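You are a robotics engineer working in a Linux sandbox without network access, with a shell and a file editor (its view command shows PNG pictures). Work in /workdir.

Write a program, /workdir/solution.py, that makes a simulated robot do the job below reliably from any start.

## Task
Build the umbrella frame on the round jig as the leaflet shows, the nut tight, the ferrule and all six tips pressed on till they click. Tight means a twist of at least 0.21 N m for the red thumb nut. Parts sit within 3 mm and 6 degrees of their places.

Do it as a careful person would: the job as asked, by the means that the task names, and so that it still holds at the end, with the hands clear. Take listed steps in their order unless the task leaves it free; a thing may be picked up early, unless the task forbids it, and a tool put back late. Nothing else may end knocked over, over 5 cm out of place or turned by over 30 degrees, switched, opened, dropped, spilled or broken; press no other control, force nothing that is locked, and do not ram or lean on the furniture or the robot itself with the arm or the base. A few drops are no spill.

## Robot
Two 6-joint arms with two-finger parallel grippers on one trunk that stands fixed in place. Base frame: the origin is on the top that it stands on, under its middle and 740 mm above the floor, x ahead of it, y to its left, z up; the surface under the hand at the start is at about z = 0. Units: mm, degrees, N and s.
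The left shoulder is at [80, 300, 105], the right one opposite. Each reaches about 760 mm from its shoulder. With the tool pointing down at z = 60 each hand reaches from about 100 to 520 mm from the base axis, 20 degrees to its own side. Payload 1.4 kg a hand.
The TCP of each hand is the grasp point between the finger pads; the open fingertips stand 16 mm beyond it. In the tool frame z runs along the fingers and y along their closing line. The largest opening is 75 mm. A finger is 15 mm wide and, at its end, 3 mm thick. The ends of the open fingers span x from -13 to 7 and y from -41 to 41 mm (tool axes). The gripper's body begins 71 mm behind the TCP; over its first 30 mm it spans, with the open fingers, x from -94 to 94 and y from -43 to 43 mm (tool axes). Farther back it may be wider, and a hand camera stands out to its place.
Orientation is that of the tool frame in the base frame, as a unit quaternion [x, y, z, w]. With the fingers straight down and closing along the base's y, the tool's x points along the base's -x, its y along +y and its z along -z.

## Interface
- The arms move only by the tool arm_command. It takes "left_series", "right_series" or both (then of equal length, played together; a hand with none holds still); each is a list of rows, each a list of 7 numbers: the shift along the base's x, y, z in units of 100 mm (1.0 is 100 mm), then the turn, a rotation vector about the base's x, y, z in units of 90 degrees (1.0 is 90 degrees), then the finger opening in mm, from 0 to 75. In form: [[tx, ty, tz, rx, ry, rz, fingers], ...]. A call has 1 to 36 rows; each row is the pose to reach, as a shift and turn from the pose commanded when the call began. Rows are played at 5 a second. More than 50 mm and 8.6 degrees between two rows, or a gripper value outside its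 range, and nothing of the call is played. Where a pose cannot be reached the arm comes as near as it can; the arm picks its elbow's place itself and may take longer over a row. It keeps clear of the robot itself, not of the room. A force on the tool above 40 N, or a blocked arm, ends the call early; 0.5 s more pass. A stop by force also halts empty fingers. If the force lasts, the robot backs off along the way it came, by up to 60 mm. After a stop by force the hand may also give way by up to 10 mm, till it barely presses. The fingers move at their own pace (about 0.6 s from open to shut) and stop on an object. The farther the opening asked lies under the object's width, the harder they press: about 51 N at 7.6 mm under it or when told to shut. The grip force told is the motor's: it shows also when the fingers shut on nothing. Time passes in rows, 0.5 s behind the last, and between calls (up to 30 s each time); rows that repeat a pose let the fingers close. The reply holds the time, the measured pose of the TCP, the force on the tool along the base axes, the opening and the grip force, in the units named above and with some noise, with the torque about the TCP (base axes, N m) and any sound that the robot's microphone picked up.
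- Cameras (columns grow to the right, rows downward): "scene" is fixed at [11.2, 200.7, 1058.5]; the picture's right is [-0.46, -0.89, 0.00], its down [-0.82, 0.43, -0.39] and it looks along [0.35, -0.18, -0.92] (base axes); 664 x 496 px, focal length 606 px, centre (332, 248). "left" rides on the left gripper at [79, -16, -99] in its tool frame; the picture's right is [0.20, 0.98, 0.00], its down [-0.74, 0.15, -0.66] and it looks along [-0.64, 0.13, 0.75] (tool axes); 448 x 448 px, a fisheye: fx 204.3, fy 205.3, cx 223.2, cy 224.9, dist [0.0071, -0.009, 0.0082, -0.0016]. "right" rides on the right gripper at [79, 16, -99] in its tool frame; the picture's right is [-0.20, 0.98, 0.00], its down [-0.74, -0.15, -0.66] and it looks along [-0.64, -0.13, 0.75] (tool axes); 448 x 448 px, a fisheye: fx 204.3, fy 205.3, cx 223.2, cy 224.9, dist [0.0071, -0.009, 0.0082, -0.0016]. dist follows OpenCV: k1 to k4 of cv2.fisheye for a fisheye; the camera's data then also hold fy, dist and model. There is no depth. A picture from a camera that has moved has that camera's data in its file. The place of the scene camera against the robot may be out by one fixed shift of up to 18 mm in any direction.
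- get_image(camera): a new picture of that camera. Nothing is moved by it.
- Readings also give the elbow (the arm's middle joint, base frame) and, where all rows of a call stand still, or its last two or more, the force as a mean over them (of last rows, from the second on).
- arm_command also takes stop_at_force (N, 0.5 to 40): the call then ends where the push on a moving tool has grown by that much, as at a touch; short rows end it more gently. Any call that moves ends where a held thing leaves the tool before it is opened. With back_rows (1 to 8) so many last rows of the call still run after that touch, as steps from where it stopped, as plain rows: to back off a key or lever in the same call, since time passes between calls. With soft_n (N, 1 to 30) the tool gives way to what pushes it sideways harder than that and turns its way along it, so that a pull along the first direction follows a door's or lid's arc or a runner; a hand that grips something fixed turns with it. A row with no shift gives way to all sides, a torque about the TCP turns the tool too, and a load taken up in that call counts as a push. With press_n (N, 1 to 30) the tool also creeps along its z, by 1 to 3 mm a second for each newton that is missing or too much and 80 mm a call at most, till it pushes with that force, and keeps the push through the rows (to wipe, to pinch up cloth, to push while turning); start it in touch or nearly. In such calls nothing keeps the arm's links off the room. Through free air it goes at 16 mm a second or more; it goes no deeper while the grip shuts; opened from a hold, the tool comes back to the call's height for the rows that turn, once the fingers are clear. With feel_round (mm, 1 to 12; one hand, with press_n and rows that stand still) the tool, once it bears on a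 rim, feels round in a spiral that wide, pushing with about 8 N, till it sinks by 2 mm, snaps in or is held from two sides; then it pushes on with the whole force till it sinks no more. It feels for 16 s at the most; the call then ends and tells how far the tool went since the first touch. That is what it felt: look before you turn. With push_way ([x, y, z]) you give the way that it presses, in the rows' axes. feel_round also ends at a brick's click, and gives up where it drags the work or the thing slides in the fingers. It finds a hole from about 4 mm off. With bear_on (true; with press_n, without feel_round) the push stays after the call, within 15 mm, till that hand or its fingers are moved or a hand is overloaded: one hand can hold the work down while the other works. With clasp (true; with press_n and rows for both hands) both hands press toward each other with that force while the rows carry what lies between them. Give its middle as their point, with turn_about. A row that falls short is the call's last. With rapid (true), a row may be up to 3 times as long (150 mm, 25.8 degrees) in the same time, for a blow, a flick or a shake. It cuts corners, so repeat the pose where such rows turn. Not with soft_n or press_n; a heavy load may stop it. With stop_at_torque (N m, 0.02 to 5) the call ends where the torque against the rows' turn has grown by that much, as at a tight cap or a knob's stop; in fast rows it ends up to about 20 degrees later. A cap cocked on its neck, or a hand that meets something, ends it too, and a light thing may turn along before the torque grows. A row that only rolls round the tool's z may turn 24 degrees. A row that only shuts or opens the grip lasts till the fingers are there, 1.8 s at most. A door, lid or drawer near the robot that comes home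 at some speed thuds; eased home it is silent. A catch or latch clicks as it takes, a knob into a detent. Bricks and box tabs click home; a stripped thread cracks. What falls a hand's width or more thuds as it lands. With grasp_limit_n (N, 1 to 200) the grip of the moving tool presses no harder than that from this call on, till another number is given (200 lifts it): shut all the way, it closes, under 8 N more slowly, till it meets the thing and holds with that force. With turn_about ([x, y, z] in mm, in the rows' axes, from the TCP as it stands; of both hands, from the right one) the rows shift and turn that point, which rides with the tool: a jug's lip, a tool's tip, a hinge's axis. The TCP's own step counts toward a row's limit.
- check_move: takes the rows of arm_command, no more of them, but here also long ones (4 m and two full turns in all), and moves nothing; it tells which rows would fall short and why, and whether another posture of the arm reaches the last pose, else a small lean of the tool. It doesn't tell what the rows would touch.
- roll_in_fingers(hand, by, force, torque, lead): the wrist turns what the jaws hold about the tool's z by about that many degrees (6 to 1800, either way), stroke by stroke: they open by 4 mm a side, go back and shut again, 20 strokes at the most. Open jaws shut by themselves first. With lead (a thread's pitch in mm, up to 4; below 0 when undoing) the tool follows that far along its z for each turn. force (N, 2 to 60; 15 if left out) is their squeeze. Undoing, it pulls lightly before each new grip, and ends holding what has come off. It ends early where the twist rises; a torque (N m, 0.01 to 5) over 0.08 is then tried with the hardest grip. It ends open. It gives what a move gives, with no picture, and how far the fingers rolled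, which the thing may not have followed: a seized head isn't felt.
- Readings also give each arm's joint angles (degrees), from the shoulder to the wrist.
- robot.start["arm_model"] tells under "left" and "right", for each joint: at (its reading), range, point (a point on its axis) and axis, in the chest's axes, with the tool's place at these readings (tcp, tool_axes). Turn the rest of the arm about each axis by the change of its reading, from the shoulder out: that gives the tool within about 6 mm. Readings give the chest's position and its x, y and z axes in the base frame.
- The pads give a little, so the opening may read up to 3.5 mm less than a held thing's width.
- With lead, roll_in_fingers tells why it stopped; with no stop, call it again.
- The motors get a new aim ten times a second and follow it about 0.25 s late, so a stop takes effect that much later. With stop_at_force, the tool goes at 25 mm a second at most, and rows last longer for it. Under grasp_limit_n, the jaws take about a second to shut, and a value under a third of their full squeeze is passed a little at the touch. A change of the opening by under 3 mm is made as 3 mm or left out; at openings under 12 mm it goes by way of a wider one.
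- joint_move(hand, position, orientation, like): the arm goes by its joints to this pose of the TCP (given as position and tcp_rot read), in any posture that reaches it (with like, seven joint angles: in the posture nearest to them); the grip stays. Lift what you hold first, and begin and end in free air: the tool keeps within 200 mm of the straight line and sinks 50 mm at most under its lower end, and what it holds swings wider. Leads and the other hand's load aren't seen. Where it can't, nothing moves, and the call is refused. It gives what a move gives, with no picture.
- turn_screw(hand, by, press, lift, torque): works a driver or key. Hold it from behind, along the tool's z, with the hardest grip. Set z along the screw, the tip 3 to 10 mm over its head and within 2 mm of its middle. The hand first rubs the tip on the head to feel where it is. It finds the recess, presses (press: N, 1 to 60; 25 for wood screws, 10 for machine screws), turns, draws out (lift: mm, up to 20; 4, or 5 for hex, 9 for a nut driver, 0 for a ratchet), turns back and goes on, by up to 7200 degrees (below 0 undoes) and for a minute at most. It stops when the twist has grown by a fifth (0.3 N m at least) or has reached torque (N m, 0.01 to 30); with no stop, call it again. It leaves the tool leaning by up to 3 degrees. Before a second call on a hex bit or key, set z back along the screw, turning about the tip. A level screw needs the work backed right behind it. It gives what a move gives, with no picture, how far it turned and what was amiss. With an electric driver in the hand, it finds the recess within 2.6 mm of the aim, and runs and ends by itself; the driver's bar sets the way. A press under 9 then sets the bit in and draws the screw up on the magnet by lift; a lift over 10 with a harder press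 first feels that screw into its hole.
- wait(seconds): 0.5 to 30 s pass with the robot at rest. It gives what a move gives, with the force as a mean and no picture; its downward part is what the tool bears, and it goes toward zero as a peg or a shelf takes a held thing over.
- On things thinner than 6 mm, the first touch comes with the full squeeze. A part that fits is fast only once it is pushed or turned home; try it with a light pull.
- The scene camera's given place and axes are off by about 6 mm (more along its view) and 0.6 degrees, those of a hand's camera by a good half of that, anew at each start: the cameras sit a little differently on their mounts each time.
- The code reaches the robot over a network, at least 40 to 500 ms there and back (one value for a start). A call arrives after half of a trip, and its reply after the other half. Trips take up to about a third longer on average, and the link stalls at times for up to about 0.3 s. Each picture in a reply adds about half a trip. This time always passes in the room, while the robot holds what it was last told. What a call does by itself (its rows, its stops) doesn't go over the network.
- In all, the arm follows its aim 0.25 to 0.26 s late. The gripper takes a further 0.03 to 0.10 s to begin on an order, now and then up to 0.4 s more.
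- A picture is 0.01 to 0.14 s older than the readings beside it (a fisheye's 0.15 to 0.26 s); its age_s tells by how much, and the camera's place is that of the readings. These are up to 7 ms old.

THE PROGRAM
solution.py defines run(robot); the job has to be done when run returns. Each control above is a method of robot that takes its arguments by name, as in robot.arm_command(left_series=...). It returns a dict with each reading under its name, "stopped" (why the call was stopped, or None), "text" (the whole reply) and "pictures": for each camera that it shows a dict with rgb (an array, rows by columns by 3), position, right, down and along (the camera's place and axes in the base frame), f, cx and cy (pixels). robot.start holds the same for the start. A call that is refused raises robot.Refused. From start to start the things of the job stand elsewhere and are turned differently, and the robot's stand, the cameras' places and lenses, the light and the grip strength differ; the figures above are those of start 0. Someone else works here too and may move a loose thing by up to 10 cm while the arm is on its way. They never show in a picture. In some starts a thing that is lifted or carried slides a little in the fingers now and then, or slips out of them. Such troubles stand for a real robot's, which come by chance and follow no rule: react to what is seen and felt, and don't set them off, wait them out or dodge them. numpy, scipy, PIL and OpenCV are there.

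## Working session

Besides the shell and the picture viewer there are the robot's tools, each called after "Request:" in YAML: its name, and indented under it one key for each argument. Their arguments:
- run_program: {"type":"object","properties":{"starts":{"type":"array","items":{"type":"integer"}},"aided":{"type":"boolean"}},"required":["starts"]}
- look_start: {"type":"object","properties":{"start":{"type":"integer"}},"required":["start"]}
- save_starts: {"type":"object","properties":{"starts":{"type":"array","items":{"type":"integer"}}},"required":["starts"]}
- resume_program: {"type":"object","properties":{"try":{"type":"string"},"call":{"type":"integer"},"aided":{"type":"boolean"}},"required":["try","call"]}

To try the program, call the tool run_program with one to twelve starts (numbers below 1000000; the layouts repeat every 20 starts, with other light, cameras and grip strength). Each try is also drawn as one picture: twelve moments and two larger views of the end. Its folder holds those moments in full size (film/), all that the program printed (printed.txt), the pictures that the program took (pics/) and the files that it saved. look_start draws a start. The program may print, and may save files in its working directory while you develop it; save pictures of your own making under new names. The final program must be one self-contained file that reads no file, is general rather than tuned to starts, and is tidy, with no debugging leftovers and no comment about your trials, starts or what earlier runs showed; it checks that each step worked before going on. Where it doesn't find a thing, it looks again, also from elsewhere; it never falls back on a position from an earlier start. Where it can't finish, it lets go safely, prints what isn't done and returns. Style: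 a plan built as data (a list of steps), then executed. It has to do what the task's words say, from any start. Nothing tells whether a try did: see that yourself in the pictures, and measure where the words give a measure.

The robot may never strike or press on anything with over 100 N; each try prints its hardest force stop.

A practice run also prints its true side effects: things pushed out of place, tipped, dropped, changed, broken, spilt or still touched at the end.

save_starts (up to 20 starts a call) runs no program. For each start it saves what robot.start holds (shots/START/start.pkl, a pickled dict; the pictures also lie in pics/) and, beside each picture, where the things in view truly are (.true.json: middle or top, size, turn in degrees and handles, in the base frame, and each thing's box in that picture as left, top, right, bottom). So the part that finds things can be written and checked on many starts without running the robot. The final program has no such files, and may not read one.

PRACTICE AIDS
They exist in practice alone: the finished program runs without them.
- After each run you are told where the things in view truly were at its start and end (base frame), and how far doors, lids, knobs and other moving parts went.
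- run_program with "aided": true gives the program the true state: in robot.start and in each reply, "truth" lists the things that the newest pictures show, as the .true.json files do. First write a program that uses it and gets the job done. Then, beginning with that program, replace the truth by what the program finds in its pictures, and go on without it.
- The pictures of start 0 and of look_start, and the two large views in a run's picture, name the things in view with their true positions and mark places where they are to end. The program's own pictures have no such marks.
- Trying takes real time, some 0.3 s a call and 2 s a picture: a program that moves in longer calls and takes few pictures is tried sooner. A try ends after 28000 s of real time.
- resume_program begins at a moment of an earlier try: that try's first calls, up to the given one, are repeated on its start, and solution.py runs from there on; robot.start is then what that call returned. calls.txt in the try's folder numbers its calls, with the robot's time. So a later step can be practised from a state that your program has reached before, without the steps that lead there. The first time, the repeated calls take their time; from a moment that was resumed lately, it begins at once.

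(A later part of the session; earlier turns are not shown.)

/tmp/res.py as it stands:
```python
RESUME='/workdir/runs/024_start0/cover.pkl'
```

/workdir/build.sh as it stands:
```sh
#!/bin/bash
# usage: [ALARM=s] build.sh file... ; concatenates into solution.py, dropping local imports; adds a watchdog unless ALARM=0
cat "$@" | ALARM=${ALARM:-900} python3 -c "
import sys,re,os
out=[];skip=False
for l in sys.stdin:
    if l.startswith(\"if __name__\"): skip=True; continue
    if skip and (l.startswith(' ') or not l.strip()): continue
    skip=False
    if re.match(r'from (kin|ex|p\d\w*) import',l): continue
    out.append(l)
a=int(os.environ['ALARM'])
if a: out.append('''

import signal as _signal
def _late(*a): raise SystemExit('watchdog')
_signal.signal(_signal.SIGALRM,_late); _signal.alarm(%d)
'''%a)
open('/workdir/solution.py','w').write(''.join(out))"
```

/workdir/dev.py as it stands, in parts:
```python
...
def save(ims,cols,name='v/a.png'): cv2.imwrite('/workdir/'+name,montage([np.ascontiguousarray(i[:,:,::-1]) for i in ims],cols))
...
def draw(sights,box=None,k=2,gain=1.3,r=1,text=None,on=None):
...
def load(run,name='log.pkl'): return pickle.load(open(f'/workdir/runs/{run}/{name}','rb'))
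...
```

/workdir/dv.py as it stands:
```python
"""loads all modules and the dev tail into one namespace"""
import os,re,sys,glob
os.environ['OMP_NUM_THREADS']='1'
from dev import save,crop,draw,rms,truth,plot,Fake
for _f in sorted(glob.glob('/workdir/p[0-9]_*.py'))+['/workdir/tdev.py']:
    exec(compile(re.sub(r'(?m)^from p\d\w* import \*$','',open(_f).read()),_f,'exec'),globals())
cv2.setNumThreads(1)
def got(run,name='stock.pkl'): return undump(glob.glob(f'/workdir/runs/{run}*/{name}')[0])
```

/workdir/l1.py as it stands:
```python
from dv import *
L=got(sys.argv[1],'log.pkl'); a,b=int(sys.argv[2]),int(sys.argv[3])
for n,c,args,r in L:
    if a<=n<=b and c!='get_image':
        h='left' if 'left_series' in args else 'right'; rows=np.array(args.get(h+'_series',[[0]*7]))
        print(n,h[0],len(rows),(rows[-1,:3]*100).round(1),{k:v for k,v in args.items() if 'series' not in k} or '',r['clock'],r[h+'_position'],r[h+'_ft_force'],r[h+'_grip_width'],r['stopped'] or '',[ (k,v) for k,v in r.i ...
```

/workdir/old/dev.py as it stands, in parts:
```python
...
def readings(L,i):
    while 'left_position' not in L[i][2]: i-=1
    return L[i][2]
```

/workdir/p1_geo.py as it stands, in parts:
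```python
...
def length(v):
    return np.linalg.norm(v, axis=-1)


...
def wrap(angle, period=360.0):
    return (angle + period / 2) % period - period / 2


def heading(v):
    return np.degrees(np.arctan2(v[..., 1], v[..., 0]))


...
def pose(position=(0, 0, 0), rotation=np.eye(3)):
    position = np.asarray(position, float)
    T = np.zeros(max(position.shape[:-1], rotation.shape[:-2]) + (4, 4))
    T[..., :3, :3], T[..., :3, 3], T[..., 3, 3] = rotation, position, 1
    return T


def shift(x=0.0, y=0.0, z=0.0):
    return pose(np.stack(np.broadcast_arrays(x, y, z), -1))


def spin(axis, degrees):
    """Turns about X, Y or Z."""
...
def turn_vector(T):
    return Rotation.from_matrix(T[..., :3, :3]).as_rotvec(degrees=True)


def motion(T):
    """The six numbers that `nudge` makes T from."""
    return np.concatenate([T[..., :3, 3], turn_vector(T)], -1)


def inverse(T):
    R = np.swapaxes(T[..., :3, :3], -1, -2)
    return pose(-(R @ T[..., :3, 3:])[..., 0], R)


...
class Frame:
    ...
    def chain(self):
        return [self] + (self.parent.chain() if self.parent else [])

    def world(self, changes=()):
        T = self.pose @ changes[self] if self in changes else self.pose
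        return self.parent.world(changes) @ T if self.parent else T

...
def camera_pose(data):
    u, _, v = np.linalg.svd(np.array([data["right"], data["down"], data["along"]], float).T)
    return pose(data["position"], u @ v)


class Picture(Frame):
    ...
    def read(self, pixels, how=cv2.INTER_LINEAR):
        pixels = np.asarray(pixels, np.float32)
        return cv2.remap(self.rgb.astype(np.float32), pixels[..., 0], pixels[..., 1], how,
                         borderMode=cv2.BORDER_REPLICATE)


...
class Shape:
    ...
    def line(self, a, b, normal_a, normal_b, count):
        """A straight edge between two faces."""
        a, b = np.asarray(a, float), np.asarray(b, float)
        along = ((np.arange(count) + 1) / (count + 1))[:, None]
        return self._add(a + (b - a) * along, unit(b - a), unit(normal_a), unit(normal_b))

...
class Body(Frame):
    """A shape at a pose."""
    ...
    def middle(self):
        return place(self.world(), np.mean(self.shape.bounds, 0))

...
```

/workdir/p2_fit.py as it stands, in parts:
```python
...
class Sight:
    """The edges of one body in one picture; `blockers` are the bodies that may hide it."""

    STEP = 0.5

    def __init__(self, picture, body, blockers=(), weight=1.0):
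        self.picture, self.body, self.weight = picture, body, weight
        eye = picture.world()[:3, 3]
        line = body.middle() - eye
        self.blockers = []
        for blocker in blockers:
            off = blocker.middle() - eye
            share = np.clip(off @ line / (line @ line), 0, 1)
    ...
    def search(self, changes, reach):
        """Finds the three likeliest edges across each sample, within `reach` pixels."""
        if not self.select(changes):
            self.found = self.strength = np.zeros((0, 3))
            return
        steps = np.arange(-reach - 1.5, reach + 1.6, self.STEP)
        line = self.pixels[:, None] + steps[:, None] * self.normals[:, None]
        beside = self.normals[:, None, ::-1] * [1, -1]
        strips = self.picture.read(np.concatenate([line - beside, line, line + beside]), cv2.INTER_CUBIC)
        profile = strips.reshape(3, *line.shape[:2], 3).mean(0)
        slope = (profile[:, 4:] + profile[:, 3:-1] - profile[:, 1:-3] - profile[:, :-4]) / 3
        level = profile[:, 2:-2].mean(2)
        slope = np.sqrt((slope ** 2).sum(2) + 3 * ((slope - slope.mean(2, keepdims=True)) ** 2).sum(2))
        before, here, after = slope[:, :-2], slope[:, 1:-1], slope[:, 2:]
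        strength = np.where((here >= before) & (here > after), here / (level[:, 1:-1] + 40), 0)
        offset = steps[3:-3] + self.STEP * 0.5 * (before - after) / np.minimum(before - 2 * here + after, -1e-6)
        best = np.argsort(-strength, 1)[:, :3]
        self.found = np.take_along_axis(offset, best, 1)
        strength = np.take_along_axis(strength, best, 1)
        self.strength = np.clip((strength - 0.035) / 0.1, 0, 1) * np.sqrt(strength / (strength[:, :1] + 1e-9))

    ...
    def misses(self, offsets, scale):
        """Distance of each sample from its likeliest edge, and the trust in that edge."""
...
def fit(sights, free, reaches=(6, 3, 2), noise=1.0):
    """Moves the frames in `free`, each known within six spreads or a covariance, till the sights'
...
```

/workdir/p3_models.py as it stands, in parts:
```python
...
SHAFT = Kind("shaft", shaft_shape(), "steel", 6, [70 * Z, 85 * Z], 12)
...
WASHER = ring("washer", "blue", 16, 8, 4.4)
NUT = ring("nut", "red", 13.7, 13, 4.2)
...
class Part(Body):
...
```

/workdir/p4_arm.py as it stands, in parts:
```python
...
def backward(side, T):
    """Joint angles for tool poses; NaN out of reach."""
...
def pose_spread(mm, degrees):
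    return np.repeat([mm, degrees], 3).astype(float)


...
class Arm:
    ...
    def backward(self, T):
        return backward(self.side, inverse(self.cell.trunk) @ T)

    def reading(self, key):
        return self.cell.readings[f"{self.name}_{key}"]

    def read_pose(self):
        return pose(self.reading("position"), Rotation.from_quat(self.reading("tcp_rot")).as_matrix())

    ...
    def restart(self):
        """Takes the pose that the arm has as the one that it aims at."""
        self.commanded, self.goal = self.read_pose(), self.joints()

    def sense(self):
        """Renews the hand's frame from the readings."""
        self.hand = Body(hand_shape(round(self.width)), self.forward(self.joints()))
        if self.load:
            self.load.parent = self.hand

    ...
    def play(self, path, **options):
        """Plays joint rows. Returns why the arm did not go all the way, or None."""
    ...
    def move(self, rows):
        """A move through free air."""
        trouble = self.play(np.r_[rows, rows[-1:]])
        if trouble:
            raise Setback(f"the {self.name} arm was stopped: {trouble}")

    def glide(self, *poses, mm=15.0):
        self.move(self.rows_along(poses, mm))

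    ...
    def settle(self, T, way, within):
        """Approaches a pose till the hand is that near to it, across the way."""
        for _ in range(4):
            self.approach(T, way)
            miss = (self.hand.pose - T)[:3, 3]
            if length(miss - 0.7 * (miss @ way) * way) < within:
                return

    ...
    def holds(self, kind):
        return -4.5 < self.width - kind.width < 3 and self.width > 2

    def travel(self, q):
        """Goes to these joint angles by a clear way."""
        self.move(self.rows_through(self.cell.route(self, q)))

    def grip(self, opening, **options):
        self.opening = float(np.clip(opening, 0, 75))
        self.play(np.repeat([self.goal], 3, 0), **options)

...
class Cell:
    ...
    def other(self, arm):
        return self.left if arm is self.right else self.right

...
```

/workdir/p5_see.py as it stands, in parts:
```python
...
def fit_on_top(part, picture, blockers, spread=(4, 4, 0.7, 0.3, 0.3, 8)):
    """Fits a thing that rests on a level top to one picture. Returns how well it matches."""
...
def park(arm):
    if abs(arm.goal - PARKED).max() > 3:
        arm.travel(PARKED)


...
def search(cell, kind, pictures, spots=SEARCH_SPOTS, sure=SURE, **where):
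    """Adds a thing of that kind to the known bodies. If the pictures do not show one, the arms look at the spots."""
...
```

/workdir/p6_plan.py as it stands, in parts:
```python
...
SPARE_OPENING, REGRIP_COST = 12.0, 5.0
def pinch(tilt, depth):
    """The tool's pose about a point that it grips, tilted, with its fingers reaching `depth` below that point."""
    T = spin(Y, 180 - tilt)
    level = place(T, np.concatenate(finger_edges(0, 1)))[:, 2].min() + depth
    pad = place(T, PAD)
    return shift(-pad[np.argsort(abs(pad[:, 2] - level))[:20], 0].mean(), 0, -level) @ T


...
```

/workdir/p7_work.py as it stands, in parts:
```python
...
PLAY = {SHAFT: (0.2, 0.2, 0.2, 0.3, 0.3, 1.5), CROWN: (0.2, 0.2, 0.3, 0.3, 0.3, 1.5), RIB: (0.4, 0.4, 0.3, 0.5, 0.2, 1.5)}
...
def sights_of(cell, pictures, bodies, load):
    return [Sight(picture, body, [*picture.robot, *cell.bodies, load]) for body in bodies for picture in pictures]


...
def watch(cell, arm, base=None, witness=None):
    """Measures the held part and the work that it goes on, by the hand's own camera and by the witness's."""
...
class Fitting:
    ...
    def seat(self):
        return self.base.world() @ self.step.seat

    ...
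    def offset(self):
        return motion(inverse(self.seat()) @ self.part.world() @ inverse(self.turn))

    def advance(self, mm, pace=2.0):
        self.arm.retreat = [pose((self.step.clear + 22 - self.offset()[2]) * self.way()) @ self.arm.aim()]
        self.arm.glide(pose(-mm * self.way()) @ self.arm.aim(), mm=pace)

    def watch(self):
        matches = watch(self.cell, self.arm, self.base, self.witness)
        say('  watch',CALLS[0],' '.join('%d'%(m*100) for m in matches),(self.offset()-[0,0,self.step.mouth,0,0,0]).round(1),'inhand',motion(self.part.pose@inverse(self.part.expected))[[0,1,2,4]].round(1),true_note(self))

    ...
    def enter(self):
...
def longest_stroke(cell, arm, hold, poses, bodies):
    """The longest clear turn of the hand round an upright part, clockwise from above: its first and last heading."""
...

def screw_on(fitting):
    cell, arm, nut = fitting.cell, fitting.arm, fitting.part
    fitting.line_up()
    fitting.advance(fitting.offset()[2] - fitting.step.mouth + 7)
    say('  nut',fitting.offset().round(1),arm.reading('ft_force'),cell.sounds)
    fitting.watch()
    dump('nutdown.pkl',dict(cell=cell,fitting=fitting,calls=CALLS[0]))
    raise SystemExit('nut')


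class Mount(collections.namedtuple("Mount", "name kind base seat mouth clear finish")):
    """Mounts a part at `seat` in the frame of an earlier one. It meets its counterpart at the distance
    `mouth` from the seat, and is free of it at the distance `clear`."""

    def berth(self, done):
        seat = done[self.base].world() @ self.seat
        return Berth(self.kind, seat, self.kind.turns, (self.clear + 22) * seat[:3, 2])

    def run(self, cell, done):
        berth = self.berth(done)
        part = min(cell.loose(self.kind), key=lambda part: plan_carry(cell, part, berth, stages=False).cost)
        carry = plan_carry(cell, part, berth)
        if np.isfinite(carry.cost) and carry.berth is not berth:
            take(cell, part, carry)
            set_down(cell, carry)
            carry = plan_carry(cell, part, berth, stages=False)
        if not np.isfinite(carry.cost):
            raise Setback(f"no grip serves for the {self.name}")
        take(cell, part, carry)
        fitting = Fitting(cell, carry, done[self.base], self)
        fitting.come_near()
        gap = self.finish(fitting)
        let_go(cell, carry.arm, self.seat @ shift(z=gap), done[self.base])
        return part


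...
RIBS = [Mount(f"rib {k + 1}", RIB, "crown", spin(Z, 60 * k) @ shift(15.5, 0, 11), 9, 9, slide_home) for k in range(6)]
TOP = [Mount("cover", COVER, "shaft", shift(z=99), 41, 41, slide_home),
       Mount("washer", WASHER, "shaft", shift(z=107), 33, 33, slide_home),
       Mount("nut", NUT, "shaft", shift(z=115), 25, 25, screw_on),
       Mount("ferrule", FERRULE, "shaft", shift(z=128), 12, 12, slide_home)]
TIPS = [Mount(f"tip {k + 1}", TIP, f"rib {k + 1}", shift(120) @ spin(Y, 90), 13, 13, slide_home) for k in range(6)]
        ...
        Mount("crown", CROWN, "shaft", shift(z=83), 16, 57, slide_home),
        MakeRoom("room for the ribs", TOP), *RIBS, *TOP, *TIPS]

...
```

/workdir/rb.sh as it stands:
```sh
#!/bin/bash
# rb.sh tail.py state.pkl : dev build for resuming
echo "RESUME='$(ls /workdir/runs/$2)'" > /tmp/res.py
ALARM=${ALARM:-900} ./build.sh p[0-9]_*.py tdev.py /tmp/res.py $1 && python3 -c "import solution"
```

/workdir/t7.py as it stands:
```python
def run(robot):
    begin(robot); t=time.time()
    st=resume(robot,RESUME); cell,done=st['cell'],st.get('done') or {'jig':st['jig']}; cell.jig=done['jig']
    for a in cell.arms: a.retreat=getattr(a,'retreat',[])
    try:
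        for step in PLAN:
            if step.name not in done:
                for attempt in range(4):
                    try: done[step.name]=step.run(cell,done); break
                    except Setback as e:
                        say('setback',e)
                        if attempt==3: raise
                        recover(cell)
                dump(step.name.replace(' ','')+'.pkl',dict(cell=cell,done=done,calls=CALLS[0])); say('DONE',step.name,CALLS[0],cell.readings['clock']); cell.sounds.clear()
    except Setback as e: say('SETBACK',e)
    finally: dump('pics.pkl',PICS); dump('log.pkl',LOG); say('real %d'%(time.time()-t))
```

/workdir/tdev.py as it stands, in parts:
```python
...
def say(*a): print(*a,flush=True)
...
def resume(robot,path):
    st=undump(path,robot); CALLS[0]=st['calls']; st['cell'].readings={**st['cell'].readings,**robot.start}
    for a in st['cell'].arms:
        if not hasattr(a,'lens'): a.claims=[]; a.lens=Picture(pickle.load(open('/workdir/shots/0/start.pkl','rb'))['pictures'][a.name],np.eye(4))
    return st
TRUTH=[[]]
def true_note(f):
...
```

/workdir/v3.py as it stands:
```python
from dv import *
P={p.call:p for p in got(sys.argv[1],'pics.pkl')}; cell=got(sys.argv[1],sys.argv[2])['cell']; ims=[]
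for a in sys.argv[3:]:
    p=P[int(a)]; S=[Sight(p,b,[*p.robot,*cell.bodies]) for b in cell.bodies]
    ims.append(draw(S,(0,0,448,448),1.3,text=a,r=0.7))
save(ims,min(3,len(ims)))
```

Request:
resume_program:
  try: "024_start0"
  call: 412
  aided: true

```text
start 0: the program crashed; ended at 1078 s after 65 calls; force stops 0; side effects: rs nut is still touched; picture: runs/026_start0/film.png
truly, at the start (base frame, mm): umbrella shaft middle [473.0, 346.0, 81.0], turned -92.0 degrees; black runner middle [571.0, 433.0, 16.0], turned -175.0 degrees; cream spacer middle [139.0, 198.0, 10.0], turned 159.0 degrees; white crown middle [288.0, 211.0, 8.0], turned -165.0 degrees; black rib middle [367.0, -299.0, 20.0], turned 109.0 degrees; black rib middle [404.0, -290.0, 20.0], turned 109.0 degrees; black rib middle [441.0, -280.0, 20.0], turned 109.0 degrees; black rib middle [475.0, -262.0, 20.0], turned 109.0 degrees; black rib middle [512.0, -253.0, 20.0], turned 109.0 degrees; black rib middle [549.0, -244.0, 20.0], turned 109.0 degrees; black cover middle [184.0, 13.0, 4.0], turned -19.0 degrees; blue washer middle [481.0, -116.0, 4.0], turned -67.0 degrees; yellow tip middle [473.0, 301.0, 16.0], turned -92.0 degrees; yellow tip middle [471.0, 268.0, 16.0], turned -92.0 degrees; yellow tip middle [470.0, 235.0, 16.0], turned -92.0 degrees; yellow tip middle [469.0, 202.0, 16.0], turned -92.0 degrees
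truly, at the end (base frame, mm): umbrella shaft middle [360.0, -50.0, 85.0], turned -150.0 degrees; black runner middle [360.0, -50.0, 62.0], turned 108.0 degrees; white crown middle [360.0, -50.0, 106.0], turned 150.0 degrees; black rib middle [290.0, -7.0, 109.0], turned 115.0 degrees; black rib middle [289.0, -91.0, 109.0], turned 180.0 degrees; black rib middle [431.0, -8.0, 109.0], turned 64.0 degrees; black rib middle [361.0, -132.0, 109.0], turned -90.0 degrees; black rib middle [360.0, 32.0, 109.0], turned 91.0 degrees; black rib middle [432.0, -90.0, 109.0], turned 1.0 degrees; black cover middle [360.0, -50.0, 118.0], turned -18.0 degrees; blue washer middle [360.0, -49.0, 126.0], turned -91.0 degrees; yellow tip middle [472.0, 300.0, 16.0], turned -92.0 degrees; yellow tip middle [471.0, 267.0, 16.0], turned -92.0 degrees; yellow tip middle [469.0, 234.0, 16.0], turned -92.0 degrees; yellow tip middle [468.0, 201.0, 16.0], turned -92.0 degrees; yellow tip middle [467.0, 168.0, 16.0], turned -92.0 degrees
 F [-0.9, -0.7, 4.5]
setback the grip on the washer failed
take washer right 433 match 0.93 [ 2.3  3.1 -1.3 -0.1  0.1  0. ]
  miss [ 5.6 -1.3  0.4  0.3  1.4 -0.3] width 29.8 F [-0.4, 0.2, 2.4]
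  witness 80 0.66 -> 0.20 2 [ 66.   3.  94.  69.  87. -84.] [-70. 132.  97.]
  first tilt 30 [39. 10. 83. 58. 86. -5.]
  SLID [ 1.4 -0.  -3.5 -0.2  2.8  0.1] 0.65 0.88
  watch 443 93 83 65 97 81 85 [-4.9 -0.5 16.2 -0.2  2.9 -0.1] inhand [-0.1 -0.   0.2  0.1] true-mine r 0.3 z -0.3 tilt 179
  watch 446 90 92 69 100 84 86 [ 0.4 -2.   2.8 -0.4  0.1 -0.2] inhand [-0.2 -0.   0.2  0.3] true-mine r 0.4 z -1.0 tilt 178
  watch 449 93 86 78 96 84 84 [-0.3 -0.2  5.5  0.1  0.1  0.1] inhand [-0.  -0.   0.   0.4] true-mine r -0.7 z -0.7 tilt 178
  enter [-0.1  0.8 -9.9 -0.   0.4 -0.2] [0.6, 0.1, 0.3] []
  watch 452 94 86 68 100 84 85 [-0.5  0.7 -9.9  0.   0.4 -0.1] inhand [ 0.   0.2 -0.2  0.5] true-mine r 0.6 z -0.3 tilt 178
  home [ 0.7  0.4  0.8  0.1  0.  -0.2] [1.7, 0.7, 3.0] []
DONE washer 455 1021.4
take nut left 459 match 1.00 [-1.9 -1.2  0.3 -0.  -0.  -0. ]
  miss [-1.  -1.1  1.2  0.3 -0.1  0.2] width 26.9 F [-1.3, 1.1, 2.0]
  witness 80 0.74 -> 0.21 0 [ 18.  24.  72.  62.  63. -11.] [  -8. -127.   55.]
  first tilt 36 [  67.   31.   64.   78.  124. -100.]
  watch 471 91 95 0 80 90 81 [-1.4  3.1 12.1 -0.4  1.7  0. ] inhand [ 0.  -0.1 -1.3 -0.8] 
  watch 474 94 85 0 68 88 82 [ 0.2 -0.2  4.3  0.   0.2 -0. ] inhand [-0.  -0.2 -1.3 -0.6] 
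  nut [ 0.4 -0.2 14.1  0.4  0.1  0. ] [0.6, -0.8, 0.0] []
  watch 477 95 83 0 50 88 87 [ -0.3  -0.3 -11.1   0.4  -0.3  -0. ] inhand [ 0.  -0.1 -1.5 -0.4] 
real 105
Traceback (most recent call last):
  File "solution.py", line 1870, in run
    try: done[step.name]=step.run(cell,done); break
                         ~~~~~~~~^^^^^^^^^^^
  File "solution.py", line 1768, in run
    gap = self.finish(fitting)
  File "solution.py", line 1743, in screw_on
    dump('nutdown.pkl',dict(cell=cell,fitting=fitting,calls=CALLS[0]))
    ~~~~^^^^^^^^^^^^^^^^^^^^^^^^^^^^^^^^^^^^^^^^^^^^^^^^^^^^^^^^^^^^^^
  File "solution.py", line 1827, in dump
    with open(name,'wb') as f: _P(f).dump(obj)
                               ~~~~~~~~~~^^^^^
_pickle.PicklingError: Can't pickle <function screw_on at 0x7f1d79e9a7a0>: import of module '<run_path>' failed
```

```bash
cd /workdir; head -8 runs/026_start0/printed.txt | cut -c1-150; python3 l1.py 026 413 438 | cut -c1-100; python3 - <<'E'
from dv import *
L=got('026','log.pkl')
for n,c,a,r in L:
    if r.get('truth') and n<442:
        T=r['truth']; T=T['things'] if isinstance(T,dict) else T
        print(n,c,[(t['centre'],t['tilt']) for t in T if 'washer' in t['name']])
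E
rm -f v/a.png; python3 v3.py 026 washer.pkl 415 423 433
```

```text
take washer right 415 match 0.07 [ 0.1 -2.3 -1.4 -0.  -0.   0. ]
setback the washer is not where it was seen
take washer right 421 match 0.97 [ 2.1  1.7 -1.4  0.   0.   0. ]
  miss [ 0.2  0.1  2.1 -0.  -0.  -0.3] width 0.0 F [-0.9, -0.7, 4.5]
setback the grip on the washer failed
take washer right 433 match 0.93 [ 2.3  3.1 -1.3 -0.1  0.1  0. ]
  miss [ 5.6 -1.3  0.4  0.3  1.4 -0.3] width 29.8 F [-0.4, 0.2, 2.4]
  witness 80 0.66 -> 0.20 2 [ 66.   3.  94.  69.  87. -84.] [-70. 132.  97.]
413 l 25 [ 34.9 337.8  89.2]  936.7 [301.8, 358.9, 274.7] [-0.6, 0.1, -2.4] 64.3  [("left joints all
414 r 12 [-207.   -59.8 -140.9]  940.1 [153.4, -106.5, 54.0] [1.2, 0.7, 1.4] 43.7  [("right joints a
416 r 6 [  6.4  -2.4 112.5]  943.0 [160.5, -110.9, 165.7] [-1.6, -0.7, -0.5] 43.7  [("right joints a
418 r 12 [1.3 3.4 0. ]  947.1 [161.3, -108.1, 164.4] [-0.4, -0.5, -1.3] 43.7  [("right joints allow 
420 r 8 [  10.5   29.2 -112.9]  950.9 [170.8, -76.6, 52.6] [-0.2, 1.4, 0.0] 43.7  [("right joints al
422 r 7 [  1.8   1.9 -25.7]  953.9 [173.4, -75.1, 28.8] [0.8, 3.2, 1.3] 43.7  [("right joints allow 
423 r 7 [-1.1 -1.7 -1. ]  956.3 [172.9, -76.3, 27.9] [0.5, 0.3, 1.1] 43.7  [("right joints allow a t
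424 r 5 [-0.7 -0.4 -9.1]  958.3 [172.1, -77.3, 20.8] [-1.8, 1.2, 5.5] 43.5  [("right joints allow a 
425 r 3 [0. 0. 0.]  960.1 [172.8, -75.7, 20.8] [-0.9, -0.7, 4.5] 0.0  [("right joints allow a turn a
426 r 3 [0. 0. 0.]  962.5 [172.6, -75.5, 21.0] [0.3, 0.2, -0.3] 43.5  [("right joints allow a turn a
427 r 6 [ 0.5 -0.4 41.5]  964.7 [170.9, -79.7, 56.0] [0.4, 0.7, -0.5] 43.5  [("right joints allow a 
428 r 7 [  3.   -3.2 106.2]  967.1 [173.4, -81.8, 162.9] [-1.7, -2.1, -2.2] 43.5  [("right joints al
430 r 12 [1.3 3.4 0. ]  971.1 [176.3, -79.3, 164.0] [0.3, -0.5, -0.5] 43.5  [("right joints allow a 
432 r 10 [  11.9   72.  -112.1]  975.4 [187.0, -5.2, 52.1] [0.7, 0.7, 0.6] 43.5  [("right joints all
434 r 7 [  2.    3.3 -25.7]  978.5 [189.9, -2.0, 28.2] [-0.1, 0.3, 1.0] 43.5  [("right joints allow 
435 r 7 [1.1 0.4 0.4]  980.8 [190.9, -1.4, 28.9] [-0.1, 0.2, -0.1] 43.5  [("right joints allow a tur
436 r 5 [ 0.  -0.1 -9.3]  982.8 [193.3, 2.7, 23.1] [-0.1, 0.7, 2.0] 43.5  [("right joints allow a tu
437 r 3 [0. 0. 0.]  984.6 [193.1, 2.3, 22.6] [-0.4, 0.2, 2.4] 29.8  [("right joints allow a turn abo
438 r 6 [ 0.5 -0.4 41.5]  986.8 [191.7, -3.4, 55.6] [0.1, 0.5, -1.2] 29.8  [("right joints allow a t
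413 arm_command [([174.0, -80.0, 4.0], 180)]
414 arm_command [([174.0, -80.0, 4.0], 180)]
415 get_image [([174.0, -80.0, 4.0], 180)]
416 arm_command [([174.0, -80.0, 4.0], 180)]
417 get_image [([174.0, -80.0, 4.0], 180)]
418 arm_command [([174.0, -80.0, 4.0], 180)]
419 get_image [([174.0, -80.0, 4.0], 180)]
420 arm_command [([174.0, -80.0, 4.0], 180)]
421 get_image [([174.0, -80.0, 4.0], 180)]
422 arm_command [([194.0, -7.0, 4.0], 180)]
423 arm_command [([194.0, -7.0, 4.0], 180)]
424 arm_command [([194.0, -7.0, 4.0], 180)]
425 arm_command [([194.0, -7.0, 4.0], 180)]
426 arm_command [([194.0, -7.0, 4.0], 180)]
427 arm_command [([194.0, -7.0, 4.0], 180)]
428 arm_command [([194.0, -7.0, 4.0], 180)]
429 get_image [([194.0, -7.0, 4.0], 180)]
430 arm_command [([194.0, -7.0, 4.0], 180)]
431 get_image [([194.0, -7.0, 4.0], 180)]
432 arm_command [([194.0, -7.0, 4.0], 180)]
433 get_image [([194.0, -7.0, 4.0], 180)]
434 arm_command [([194.0, -7.0, 4.0], 180)]
435 arm_command [([194.0, -7.0, 4.0], 180)]
436 arm_command [([194.0, -7.0, 4.0], 180)]
437 arm_command [([193.0, -6.0, 4.0], 180)]
438 arm_command [([190.0, -12.0, 37.0], 178)]
439 arm_command [([356.0, -52.0, 181.0], 179)]
440 arm_command [([356.0, -52.0, 181.0], 179)]
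441 arm_command [([356.0, -53.0, 175.0], 179)]Traceback (most recent call last):
  File "/workdir/v3.py", line 4, in <module>
    p=P[int(a)]; S=[Sight(p,b,[*p.robot,*cell.bodies]) for b in cell.bodies]
      ~^^^^^^^^
KeyError: 423
```

```bash
cd /workdir; cat > q7.py <<'E'
from dv import *
kinds={id(v.shape):v.name for v in list(globals().values()) if isinstance(v,Kind)}
R=collections.defaultdict(list)
for run in sys.argv[1:]:
  for p in got(run,'pics.pkl'):
    if hasattr(p,'scene'):
        B=[Body(s,T) for s,T in p.scene]; rgb=p.rgb
        for g in 1,1.5,2.2:
            p.rgb=255*(rgb/255.)**g*(1.0 if g==1 else 1.5 if g<2 else 2.2)
            for b in B[:p.n]:
                s=Sight(p,b,[*p.robot,*B]); s.search({},2); m,t=s.misses(np.zeros(len(s.points)),1.0); k=s.on_outline&(t>0.15)
                if k.sum()>15: R[kinds.get(id(b.shape),'jig'),g].append((np.average(m[k],weights=t[k]),np.sqrt(np.average(m[k]**2,weights=t[k]))))
for k in sorted({k for k,_ in R}): print(k,len(R[k,1]),*['g%.1f %.2f+-%.2f rms %.2f |'%(g,np.mean(R[k,g],0)[0],np.std(R[k,g],0)[0],np.mean(R[k,g],0)[1]) for g in (1,1.5,2.2)])
E
python3 q7.py 024 026
```

```text
cover 6 g1.0 0.14+-0.05 rms 0.35 | g1.5 0.01+-0.05 rms 0.32 | g2.2 -0.13+-0.05 rms 0.37 |
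crown 48 g1.0 -0.19+-0.06 rms 0.32 | g1.5 -0.07+-0.06 rms 0.24 | g2.2 0.07+-0.08 rms 0.24 |
jig 68 g1.0 0.08+-0.04 rms 0.31 | g1.5 0.00+-0.03 rms 0.29 | g2.2 -0.09+-0.04 rms 0.31 |
nut 6 g1.0 -0.05+-0.11 rms 0.28 | g1.5 -0.03+-0.08 rms 0.27 | g2.2 -0.00+-0.25 rms 0.38 |
rib 37 g1.0 0.23+-0.08 rms 0.43 | g1.5 0.13+-0.09 rms 0.39 | g2.2 0.02+-0.11 rms 0.39 |
shaft 56 g1.0 0.04+-0.20 rms 0.38 | g1.5 0.03+-0.17 rms 0.37 | g2.2 0.02+-0.16 rms 0.38 |
washer 8 g1.0 0.14+-0.05 rms 0.36 | g1.5 0.06+-0.03 rms 0.32 | g2.2 -0.01+-0.06 rms 0.35 |
```

```bash
cd /workdir; python3 - <<'E'
def sub(f,a,b,n=1):
    s=open(f).read(); assert s.count(a)>=1,(f,a); open(f,'w').write(s.replace(a,b) if n==0 else s.replace(a,b,n))
sub('p2_fit.py','''        profile = strips.reshape(3, *line.shape[:2], 3).mean(0)
        slope = (profile[:, 4:] + profile[:, 3:-1] - profile[:, 1:-3] - profile[:, :-4]) / 3
        level = profile[:, 2:-2].mean(2)
''','''        profile = np.maximum(strips.reshape(3, *line.shape[:2], 3).mean(0), 0)
        light = profile ** self.GAMMA
        slope = (light[:, 4:] + light[:, 3:-1] - light[:, 1:-3] - light[:, :-4]) / 3
        level = profile[:, 3:-3].mean(2)
''')
sub('p2_fit.py','''here / (level[:, 1:-1] + 40), 0)''','''here, 0)
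        strength /= self.GAMMA * (level + 3) ** (self.GAMMA - 1) * (level + 40)''')
sub('p2_fit.py','''    STEP = 0.5
''','''    STEP, GAMMA = 0.5, 1.8
''')
E
ls runs/026_start0/pics | head -5; cat > q8.py <<'E'
from dv import *
import json
run='026'; L={n:r for n,c,a,r in got(run,'log.pkl')}; P=got(run,'pics.pkl'); F=sorted(glob.glob(f'runs/{run}*/pics/*.json')); F=[f for f in F if 'true' not in f]
st=pickle.load(open('shots/0/start.pkl','rb'))
def rp(r,h): return pose(r[h+'_position'],Rotation.from_quat(r[h+'_tcp_rot']).as_matrix())
M={h:inverse(rp(st,h))@camera_pose(st['pictures'][h]) for h in ('left','right')}
for p,f in zip(P,F[-len(P):]):
    d=json.load(open(f)); n=max(k for k in L if k<p.call and 'left_position' in L[k]); h=p.arm.name
    if p.call<445: print(p.call,os.path.basename(f),(camera_pose(d)-rp(L[n],h)@M[h])[:3,3].round(1),d.get('age_s'))
p=[p for p in P if p.call==433][0]; eye=p.world()[:3,3]
for g in 1,1.8:
  Sight.GAMMA=g
  for sp in (3,3,.1,.3,.3,3),(3,3,2,.3,.3,3),(9,9,9,.3,.3,3),(9,9,9,3,3,3):
    w=Part(WASHER,shift(189,-3,0)); 
    m=fit_on_top(w,p,[],(9,9,.1,.3,.3,3)); m=fit_on_top(w,p,[],sp); print(g,sp,'%.2f'%m,w.pose[:3,3],length(w.middle()-eye).round(1),turn_vector(w.pose))
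rm=draw([Sight(p,w)],'auto',400,r=1.5); save([rm,draw([Sight(p,w)],'auto',400,r=0)],2)
E
rm -f v/a.png; python3 q8.py
```

```text
475_right.json
475_right.png
477_right.json
477_right.png
479_right.json
415 475_right.json [0.1 0.1 0.1] 0.204
417 477_right.json [-0.2  0.2 -0.2] 0.203
419 479_right.json [-0.5  0.3 -0.2] 0.211
421 481_right.json [-0.2  0.4  0.1] 0.21
429 489_right.json [-0.2  0.2 -0.3] 0.208
431 491_right.json [-0.2  0.2  0.1] 0.213
433 493_right.json [-0.3  0.   0. ] 0.194
442 503_right.json [-0.1  0.   0. ] 0.214
443 504_left.json [ 1.  -1.4  0.1] 0.225
1 (3, 3, 0.1, 0.3, 0.3, 3) 0.79 [191.3   -4.89  -0.02] 150.4 [ 0.06 -0.08  0.  ]
1 (3, 3, 2, 0.3, 0.3, 3) 0.93 [193.7   -2.96  -1.59] 153.8 [-0.02  0.02  0.  ]
1 (9, 9, 9, 0.3, 0.3, 3) 0.93 [194.31  -2.45  -2.11] 154.8 [-0.01  0.    0.  ]
1 (9, 9, 9, 3, 3, 3) 0.96 [193.99  -2.74  -2.06] 154.3 [ 0.82 -0.84  0.  ]
1.8 (3, 3, 0.1, 0.3, 0.3, 3) 0.99 [191.8   -4.4   -0.01] 151.0 [-0.    0.01  0.  ]
1.8 (3, 3, 2, 0.3, 0.3, 3) 0.98 [192.2   -4.08  -0.36] 151.6 [ 0.01 -0.01  0.  ]
1.8 (9, 9, 9, 0.3, 0.3, 3) 0.99 [192.26  -4.03  -0.42] 151.7 [ 0.01 -0.01  0.  ]
1.8 (9, 9, 9, 3, 3, 3) 1.00 [192.63  -3.74  -0.8 ] 152.2 [ 0.92 -0.92  0.  ]
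```

View /workdir/v/a.png

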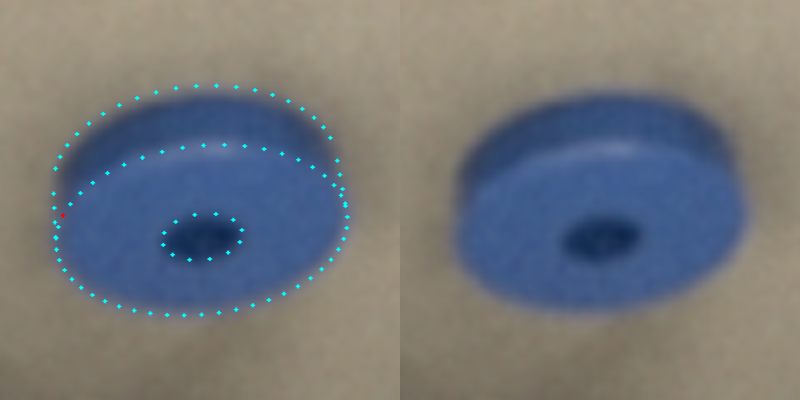

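```bash
cd /workdir; python3 - <<'E'
s=open('p7_work.py').read()
a=s.index('def screw_on('); b=s.index('class Mount(')
s=s[:a]+'''def set_on_thread(fitting):
    fitting.enter()
    for _ in range(4):
        before = fitting.offset()[2]
        fitting.advance(4)
        say('  nut',fitting.offset().round(1),fitting.arm.reading('ft_force'),fitting.cell.sounds)
        if before - fitting.offset()[2] < 1.5:
            break
    fitting.watch()
    return fitting.offset()[2]


def nut_gap(cell, arm, nut):
    """Measures how far the nut is above its seat."""
    picture, shaft = arm.picture(), nut.parent
    shaft.pose = shaft.expected
    sights = sights_of(cell, [picture], nut.chain(), nut)
    fit(sights, {nut: (0.2, 0.2, 3, 0.3, 0.3, 0.01), shaft: PLAY[SHAFT], cell.jig: pose_spread(2, 0.4)}, (6, 4, 2, 1.5), 0.5)
    picture.scene=[(b.shape,b.world()) for b in nut.chain()+[b for b in cell.bodies if b not in nut.chain()]]; picture.n=3
    nut.pose = shift(z=nut.pose[2, 3])
    return nut.pose[2, 3] - 115, [s.match for s in sights]


class Tighten(collections.namedtuple("Tighten", "name")):
    def run(self, cell, done):
        nut = done["nut"]
        bodies, low = [body for body in cell.bodies if body is not nut], done["shaft"].world() @ shift(z=115)
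        options = []
        for arm, tilt in itertools.product(cell.arms, range(0, 49, 6)):
            hold = pose(NUT.holds[0]) @ pinch(tilt, 5.5)
            first, last = longest_stroke(cell, arm, hold, [nut.world(), low], bodies)
            options.append((first - last, -tilt, arm.side, arm, hold, first, last))
        say([o[:3] for o in options])
        *_, arm, hold, first, last = max(options)
        park(cell.other(arm))
        arm.opening = NUT.width + SPARE_OPENING

        def tool(yaw):
            return nut.world() @ spin(Z, yaw) @ hold

        def arc(a, b, step):
            return arm.backward(tool(np.linspace(a, b, int(abs(b - a) / step) + 2)[1:]))

        arm.travel(arm.backward(shift(z=40) @ tool(first)))
        say(nut_gap(cell, arm, nut))
        arm.settle(shift(z=12) @ tool(first), Z, 1.2)
        arm.glide(tool(first), mm=3)
        for k in range(12):
            gap,m=nut_gap(cell, arm, nut); miss=motion(inverse(tool(first))@arm.hand.pose)
            arm.grip(0, grasp_limit_n=30)
            M0=arm.reading('moment')
            stop = arm.play(arc(first, last, 5), stop_at_torque=0.3)
            say(k,CALLS[0],'gap %.2f'%gap,np.array(m),miss.round(1),arm.width,M0,arm.reading('moment'),arm.reading('ft_force'),stop,cell.sounds,motion(inverse(tool(last))@arm.hand.pose).round(1))
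            arm.grip(NUT.width + SPARE_OPENING)
            if stop: raise SystemExit
            arm.move(arc(last, first, 7.5))
        raise SystemExit


'''+s[b:]
s=s.replace('25, 25, screw_on),','25, 25, set_on_thread),').replace("*RIBS, *TOP, *TIPS]","*RIBS, *TOP[:3], Tighten('nut tight'), TOP[3], *TIPS]")
open('p7_work.py','w').write(s)
E
ALARM=1500 ./rb.sh t7.py 026_start0/washer.pkl
```

```text
(no output)
```

Request:
resume_program:
  try: "026_start0"
  call: 455

```text
start 0: the program ran to its end; ended at 1296 s after 93 calls; force stops 0; side effects: none; picture: runs/027_start0/film.png
truly, at the start (base frame, mm): umbrella shaft middle [473.0, 346.0, 81.0], turned -92.0 degrees; black runner middle [571.0, 433.0, 16.0], turned -175.0 degrees; cream spacer middle [139.0, 198.0, 10.0], turned 159.0 degrees; white crown middle [288.0, 211.0, 8.0], turned -165.0 degrees; black rib middle [367.0, -299.0, 20.0], turned 109.0 degrees; black rib middle [404.0, -290.0, 20.0], turned 109.0 degrees; black rib middle [441.0, -280.0, 20.0], turned 109.0 degrees; black rib middle [475.0, -262.0, 20.0], turned 109.0 degrees; black rib middle [512.0, -253.0, 20.0], turned 109.0 degrees; black rib middle [549.0, -244.0, 20.0], turned 109.0 degrees; black cover middle [184.0, 13.0, 4.0], turned -19.0 degrees; blue washer middle [481.0, -116.0, 4.0], turned -67.0 degrees; yellow tip middle [473.0, 301.0, 16.0], turned -92.0 degrees; yellow tip middle [471.0, 268.0, 16.0], turned -92.0 degrees; yellow tip middle [470.0, 235.0, 16.0], turned -92.0 degrees; yellow tip middle [469.0, 202.0, 16.0], turned -92.0 degrees
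truly, at the end (base frame, mm): umbrella shaft middle [360.0, -50.0, 85.0], turned -153.0 degrees; black runner middle [360.0, -50.0, 62.0], turned 105.0 degrees; cream spacer middle [360.0, -50.0, 88.0], turned 98.0 degrees; white crown middle [360.0, -50.0, 106.0], turned 147.0 degrees; black rib middle [291.0, -7.0, 109.0], turned -166.0 degrees; black rib middle [288.0, -90.0, 109.0], turned -174.0 degrees; black rib middle [432.0, -10.0, 109.0], turned 54.0 degrees; black rib middle [359.0, -132.0, 109.0], turned -147.0 degrees; black rib middle [361.0, 32.0, 109.0], turned 144.0 degrees; black rib middle [431.0, -92.0, 109.0], turned -62.0 degrees; black cover middle [361.0, -49.0, 118.0], turned -22.0 degrees; blue washer middle [361.0, -49.0, 126.0], turned -96.0 degrees; yellow tip middle [472.0, 300.0, 16.0], turned -92.0 degrees; yellow tip middle [471.0, 267.0, 16.0], turned -92.0 degrees; yellow tip middle [469.0, 234.0, 16.0], turned -92.0 degrees; yellow tip middle [468.0, 201.0, 16.0], turned -92.0 degrees
1), (np.float64(20.0), -18, -1), (np.float64(90.0), -24, -1), (np.float64(110.0), -30, -1), (np.float64(120.0), -36, -1), (np.float64(130.0), -42, -1), (np.float64(130.0), -48, -1), (0, 0, 1), (0, -6, 1), (np.float64(40.0), -12, 1), (np.float64(110.0), -18, 1), (np.float64(130.0), -24, 1), (np.float64(130.0), -30, 1), (np.float64(140.0), -36, 1), (np.float64(140.0), -42, 1), (np.float64(140.0), -48, 1)]
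(np.float64(6.784369200902063), [0.9678571428571427, 0.7692307692307693, 0.843562874251497])
0 491 gap 7.19 [0.96 0.77 0.88] [-0.2 -0.9  2.3 -0.2  0.1  0.4] 26.9 [0.04, 0.0, -0.02] [0.08, -0.02, 0.03] [-2.1, -5.2, -0.2] None [] [ 0.3 -0.7  3.3  0.4 -0.1 -0.1]
1 496 gap 6.89 [0.98 0.77 0.87] [-1.1  1.5  1.6 -0.   0.3 -0.3] 26.7 [-0.01, 0.02, 0.01] [-0.01, -0.13, 0.05] [-2.6, -6.2, 0.4] None [] [-1.2 -0.2  2.4  0.2 -0.1 -0.2]
2 501 gap 6.32 [0.91 1.   0.86] [ 0.4  0.8  0.9  0.3  0.1 -0.3] 26.6 [0.02, 0.01, -0.01] [-0.02, -0.05, 0.07] [-2.1, -3.6, 0.7] None [] [ 0.4 -1.2  1.4 -0.   0.1 -0.5]
3 506 gap 5.93 [0.95 0.62 0.88] [-0.7  0.9  0.8  0.1  0.3 -0. ] 26.9 [-0.05, 0.02, 0.02] [-0.04, 0.0, 0.07] [-2.1, -4.8, -0.1] None [] [-0.1 -0.7  1.2 -0.2  0.1 -0.2]
4 511 gap 5.64 [0.88 0.71 0.86] [0.  0.8 1.  0.2 0.4 0.1] 26.6 [-0.01, -0.02, 0.01] [0.02, 0.02, 0.06] [-1.5, -3.8, -0.2] None [] [ 0.  -0.6  1.3 -0.  -0.2 -0.3]
5 516 gap 5.13 [0.95 0.87 0.86] [-0.4  0.1  1.1  0.2  0.5 -0.3] 26.6 [-0.01, -0.01, 0.01] [-0.02, -0.03, 0.06] [-2.2, -5.5, 0.3] None [] [-0.  -0.5  1.2  0.  -0.1 -0.3]
6 521 gap 4.28 [0.95 0.64 0.85] [0.5 0.2 0.7 0.3 0.  0.1] 27.0 [0.0, -0.03, 0.02] [0.01, -0.07, 0.05] [-0.6, -1.8, -0.2] None [] [ 0.1 -0.5  1.4  0.1  0.2 -0.4]
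7 526 gap 4.03 [0.95 0.71 0.87] [-1.   0.2  1.3  0.4  0.3 -0.3] 26.6 [0.02, -0.02, 0.01] [0.04, 0.04, 0.1] [-2.7, -6.3, 0.2] None [] [ 0.1 -0.4  0.6 -0.   0.1 -0.6]
8 531 gap 3.39 [0.94 0.88 0.85] [ 1.1  0.6  1.1  0.2 -0.  -0. ] 26.7 [0.0, 0.01, 0.01] [-0.01, -0.08, 0.07] [-3.7, -5.9, 0.1] None [] [ 0.8 -0.5  2.  -0.   0.3 -0.4]
9 536 gap 3.11 [0.92 0.81 0.86] [-0.2 -0.4  1.3  0.   0.4 -0.2] 26.9 [-0.01, -0.01, 0.04] [0.05, -0.03, 0.08] [-2.3, -5.7, 0.1] None [] [ 0.9 -0.4  1.5  0.2  0.1 -0.4]
10 541 gap 2.53 [0.93 0.88 0.85] [1.3 0.5 1.1 0.  0.2 0.2] 26.6 [0.0, -0.02, 0.01] [-0.01, 0.03, 0.06] [-1.5, -4.4, 0.4] None [] [ 0.5 -0.5  1.4  0.1  0.  -0.3]
11 546 gap 2.22 [0.92 0.81 0.87] [ 0.1  0.8  1.   0.1  0.1 -0.3] 26.9 [0.01, -0.01, 0.02] [-0.06, -0.06, 0.01] [-1.7, -3.9, 0.0] None [] [-0.3 -0.6  2.1 -0.1 -0.  -0.5]
real 431
```

```bash
cd /workdir; head -16 runs/027_start0/printed.txt | cut -c1-170; tail -3 runs/027_start0/calls.txt; python3 - <<'E'
s=open('p7_work.py').read()
a=s.index('        arm.travel(arm.backward(shift(z=40) @ tool(first)))'); b=s.index('class Mount(')
s=s[:a]+'''        nut.pose=shift(z=117)
        arm.restart(); arm.sense()
        for k in range(8):
            gap,m=nut_gap(cell, arm, nut); miss=motion(inverse(tool(first))@arm.hand.pose)
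            arm.grip(0, grasp_limit_n=200)
            M0=arm.reading('moment')
            stop = arm.play(arc(first, first-100, 3), stop_at_torque=0.3)
            now=heading((inverse(nut.world())@arm.hand.pose@inverse(hold))[:,0]); now=first-(first-now+20)%360+20
            say(k,CALLS[0],'gap %.2f'%gap,np.array(m),miss.round(1),arm.width,M0,arm.reading('moment'),arm.reading('ft_force'),stop,cell.sounds,'turned %.1f'%(first-now))
            if stop:
                say(cell.readings['text'])
                for j in range(1,16):
                    arm.play(np.r_[arc(now-2*j+2,now-2*j,3),arc(now-2*j+2,now-2*j,3)])
                    h=heading((inverse(nut.world())@arm.hand.pose@inverse(hold))[:,0])
                    say(j,CALLS[0],'%.1f'%wrap(now-h),arm.reading('moment'),arm.reading('ft_force'),cell.sounds)
                raise SystemExit
            arm.grip(NUT.width + SPARE_OPENING)
            arm.move(arc(now, first, 7.5))
        raise SystemExit


'''+s[b:]
s=s.replace("        say([o[:3] for o in options])\n","")
open('p7_work.py','w').write(s)
E
ALARM=1500 ./rb.sh t7.py 027_start0/nut.pkl
```

```text
take nut left 459 match 1.00 [-1.7 -1.3 -0.   0.   0.   0. ]
  miss [-0.9 -1.1  1.2 -0.  -0.1 -0.1] width 26.9 F [-1.6, 0.6, 1.8]
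  witness 80 0.73 -> 0.21 0 [ 18.  24.  72.  62.  63. -11.] [  -8. -127.   55.]
  first tilt 36 [  67.   32.   64.   79.  125. -100.]
  watch 470 100 94 0 87 91 84 [-2.8  2.1 11.8 -0.5  0.4 -0.1] inhand [ 0.4 -0.  -1.5  0.1] 
  watch 473 98 87 0 72 90 87 [-0.1  0.   4.1 -0.1  0.6  0.1] inhand [ 0.4  0.  -1.4 -0.4] 
  enter [  1.3   0.6 -10.1   0.5   0.5   0.3] [-1.6, 6.7, -2.7] []
  watch 476 100 88 0 75 88 86 [ -0.1   0.4 -10.    0.4  -0.    0.1] inhand [ 0.2 -0.  -1.3  0.1] 
  nut [-0.7 -0.2 13.1  0.2  0.1 -0. ] [-0.9, -2.2, 0.5] []
  nut [ 0.3 -0.2  7.2  0.3  0.   0.1] [0.8, -4.0, 2.7] []
  nut [-0.   0.2  6.9 -0.1  0.   0. ] [0.3, -2.2, 2.6] []
  watch 481 100 89 58 0 90 80 [  0.6  -0.7 -18.4   0.3  -0.2   0. ] inhand [-0.   0.  -1.1  0.5] 
DONE nut 483 1085.8
[(0, 0, -1), (0, -6, -1), (0, -12, -1), (np.float64(20.0), -18, -1), (np.float64(90.0), -24, -1), (np.float64(110.0), -30, -1), (np.float64(120.0), -36, -1), (np.float64(
(np.float64(6.784369200902063), [0.9678571428571427, 0.7692307692307693, 0.843562874251497])
0 491 gap 7.19 [0.96 0.77 0.88] [-0.2 -0.9  2.3 -0.2  0.1  0.4] 26.9 [0.04, 0.0, -0.02] [0.08, -0.02, 0.03] [-2.1, -5.2, -0.2] None [] [ 0.3 -0.7  3.3  0.4 -0.1 -0.1]
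546 1289.5 s arm_command
547 1291.3 s arm_command
548 1296.3 s arm_command
```

Request:
resume_program:
  try: "027_start0"
  call: 548

```text
start 0: the program ran to its end; ended at 1301 s after 2 calls; force stops 0; side effects: none; picture: runs/028_start0/film.png
truly, at the start (base frame, mm): umbrella shaft middle [473.0, 346.0, 81.0], turned -92.0 degrees; black runner middle [571.0, 433.0, 16.0], turned -175.0 degrees; cream spacer middle [139.0, 198.0, 10.0], turned 159.0 degrees; white crown middle [288.0, 211.0, 8.0], turned -165.0 degrees; black rib middle [367.0, -299.0, 20.0], turned 109.0 degrees; black rib middle [404.0, -290.0, 20.0], turned 109.0 degrees; black rib middle [441.0, -280.0, 20.0], turned 109.0 degrees; black rib middle [475.0, -262.0, 20.0], turned 109.0 degrees; black rib middle [512.0, -253.0, 20.0], turned 109.0 degrees; black rib middle [549.0, -244.0, 20.0], turned 109.0 degrees; black cover middle [184.0, 13.0, 4.0], turned -19.0 degrees; blue washer middle [481.0, -116.0, 4.0], turned -67.0 degrees; yellow tip middle [473.0, 301.0, 16.0], turned -92.0 degrees; yellow tip middle [471.0, 268.0, 16.0], turned -92.0 degrees; yellow tip middle [470.0, 235.0, 16.0], turned -92.0 degrees; yellow tip middle [469.0, 202.0, 16.0], turned -92.0 degrees
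truly, at the end (base frame, mm): black runner middle [360.0, -50.0, 62.0], turned 105.0 degrees; white crown middle [360.0, -50.0, 106.0], turned 147.0 degrees; black rib middle [291.0, -7.0, 109.0], turned -166.0 degrees; black rib middle [288.0, -90.0, 109.0], turned -174.0 degrees; black rib middle [432.0, -10.0, 109.0], turned 54.0 degrees; black rib middle [359.0, -132.0, 109.0], turned -147.0 degrees; black rib middle [361.0, 32.0, 109.0], turned 144.0 degrees; black rib middle [431.0, -92.0, 109.0], turned -62.0 degrees; black cover middle [361.0, -49.0, 118.0], turned -22.0 degrees; blue washer middle [361.0, -49.0, 126.0], turned -96.0 degrees; yellow tip middle [472.0, 300.0, 16.0], turned -92.0 degrees; yellow tip middle [471.0, 267.0, 16.0], turned -92.0 degrees; yellow tip middle [469.0, 234.0, 16.0], turned -92.0 degrees; yellow tip middle [468.0, 201.0, 16.0], turned -92.0 degrees; yellow tip middle [467.0, 168.0, 16.0], turned -92.0 degrees; yellow tip middle [466.0, 135.0, 16.0], turned -92.0 degrees
setback the left arm was stopped: row 4 (row 4: joint 4 at its end (1 is at the shoulder); short by 15.0 mm and 4.0 degrees)
SETBACK the right arm was stopped: row 7 (row 7: joint 4 at its end (1 is at the shoulder); short by 6.0 mm and 1.0 degrees)
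real 2
```

```bash
cd /workdir; python3 - <<'E'
s=open('tdev.py').read()
s=s.replace("    return st\n","""        if robot and length((a.read_pose()-a.commanded)[:3,3])>15: a.restart(); a.sense(); a.opening=a.width
    return st
""")
open('tdev.py','w').write(s)
E
ALARM=1500 ./rb.sh t7.py 027_start0/nut.pkl
```

```text
(no output)
```

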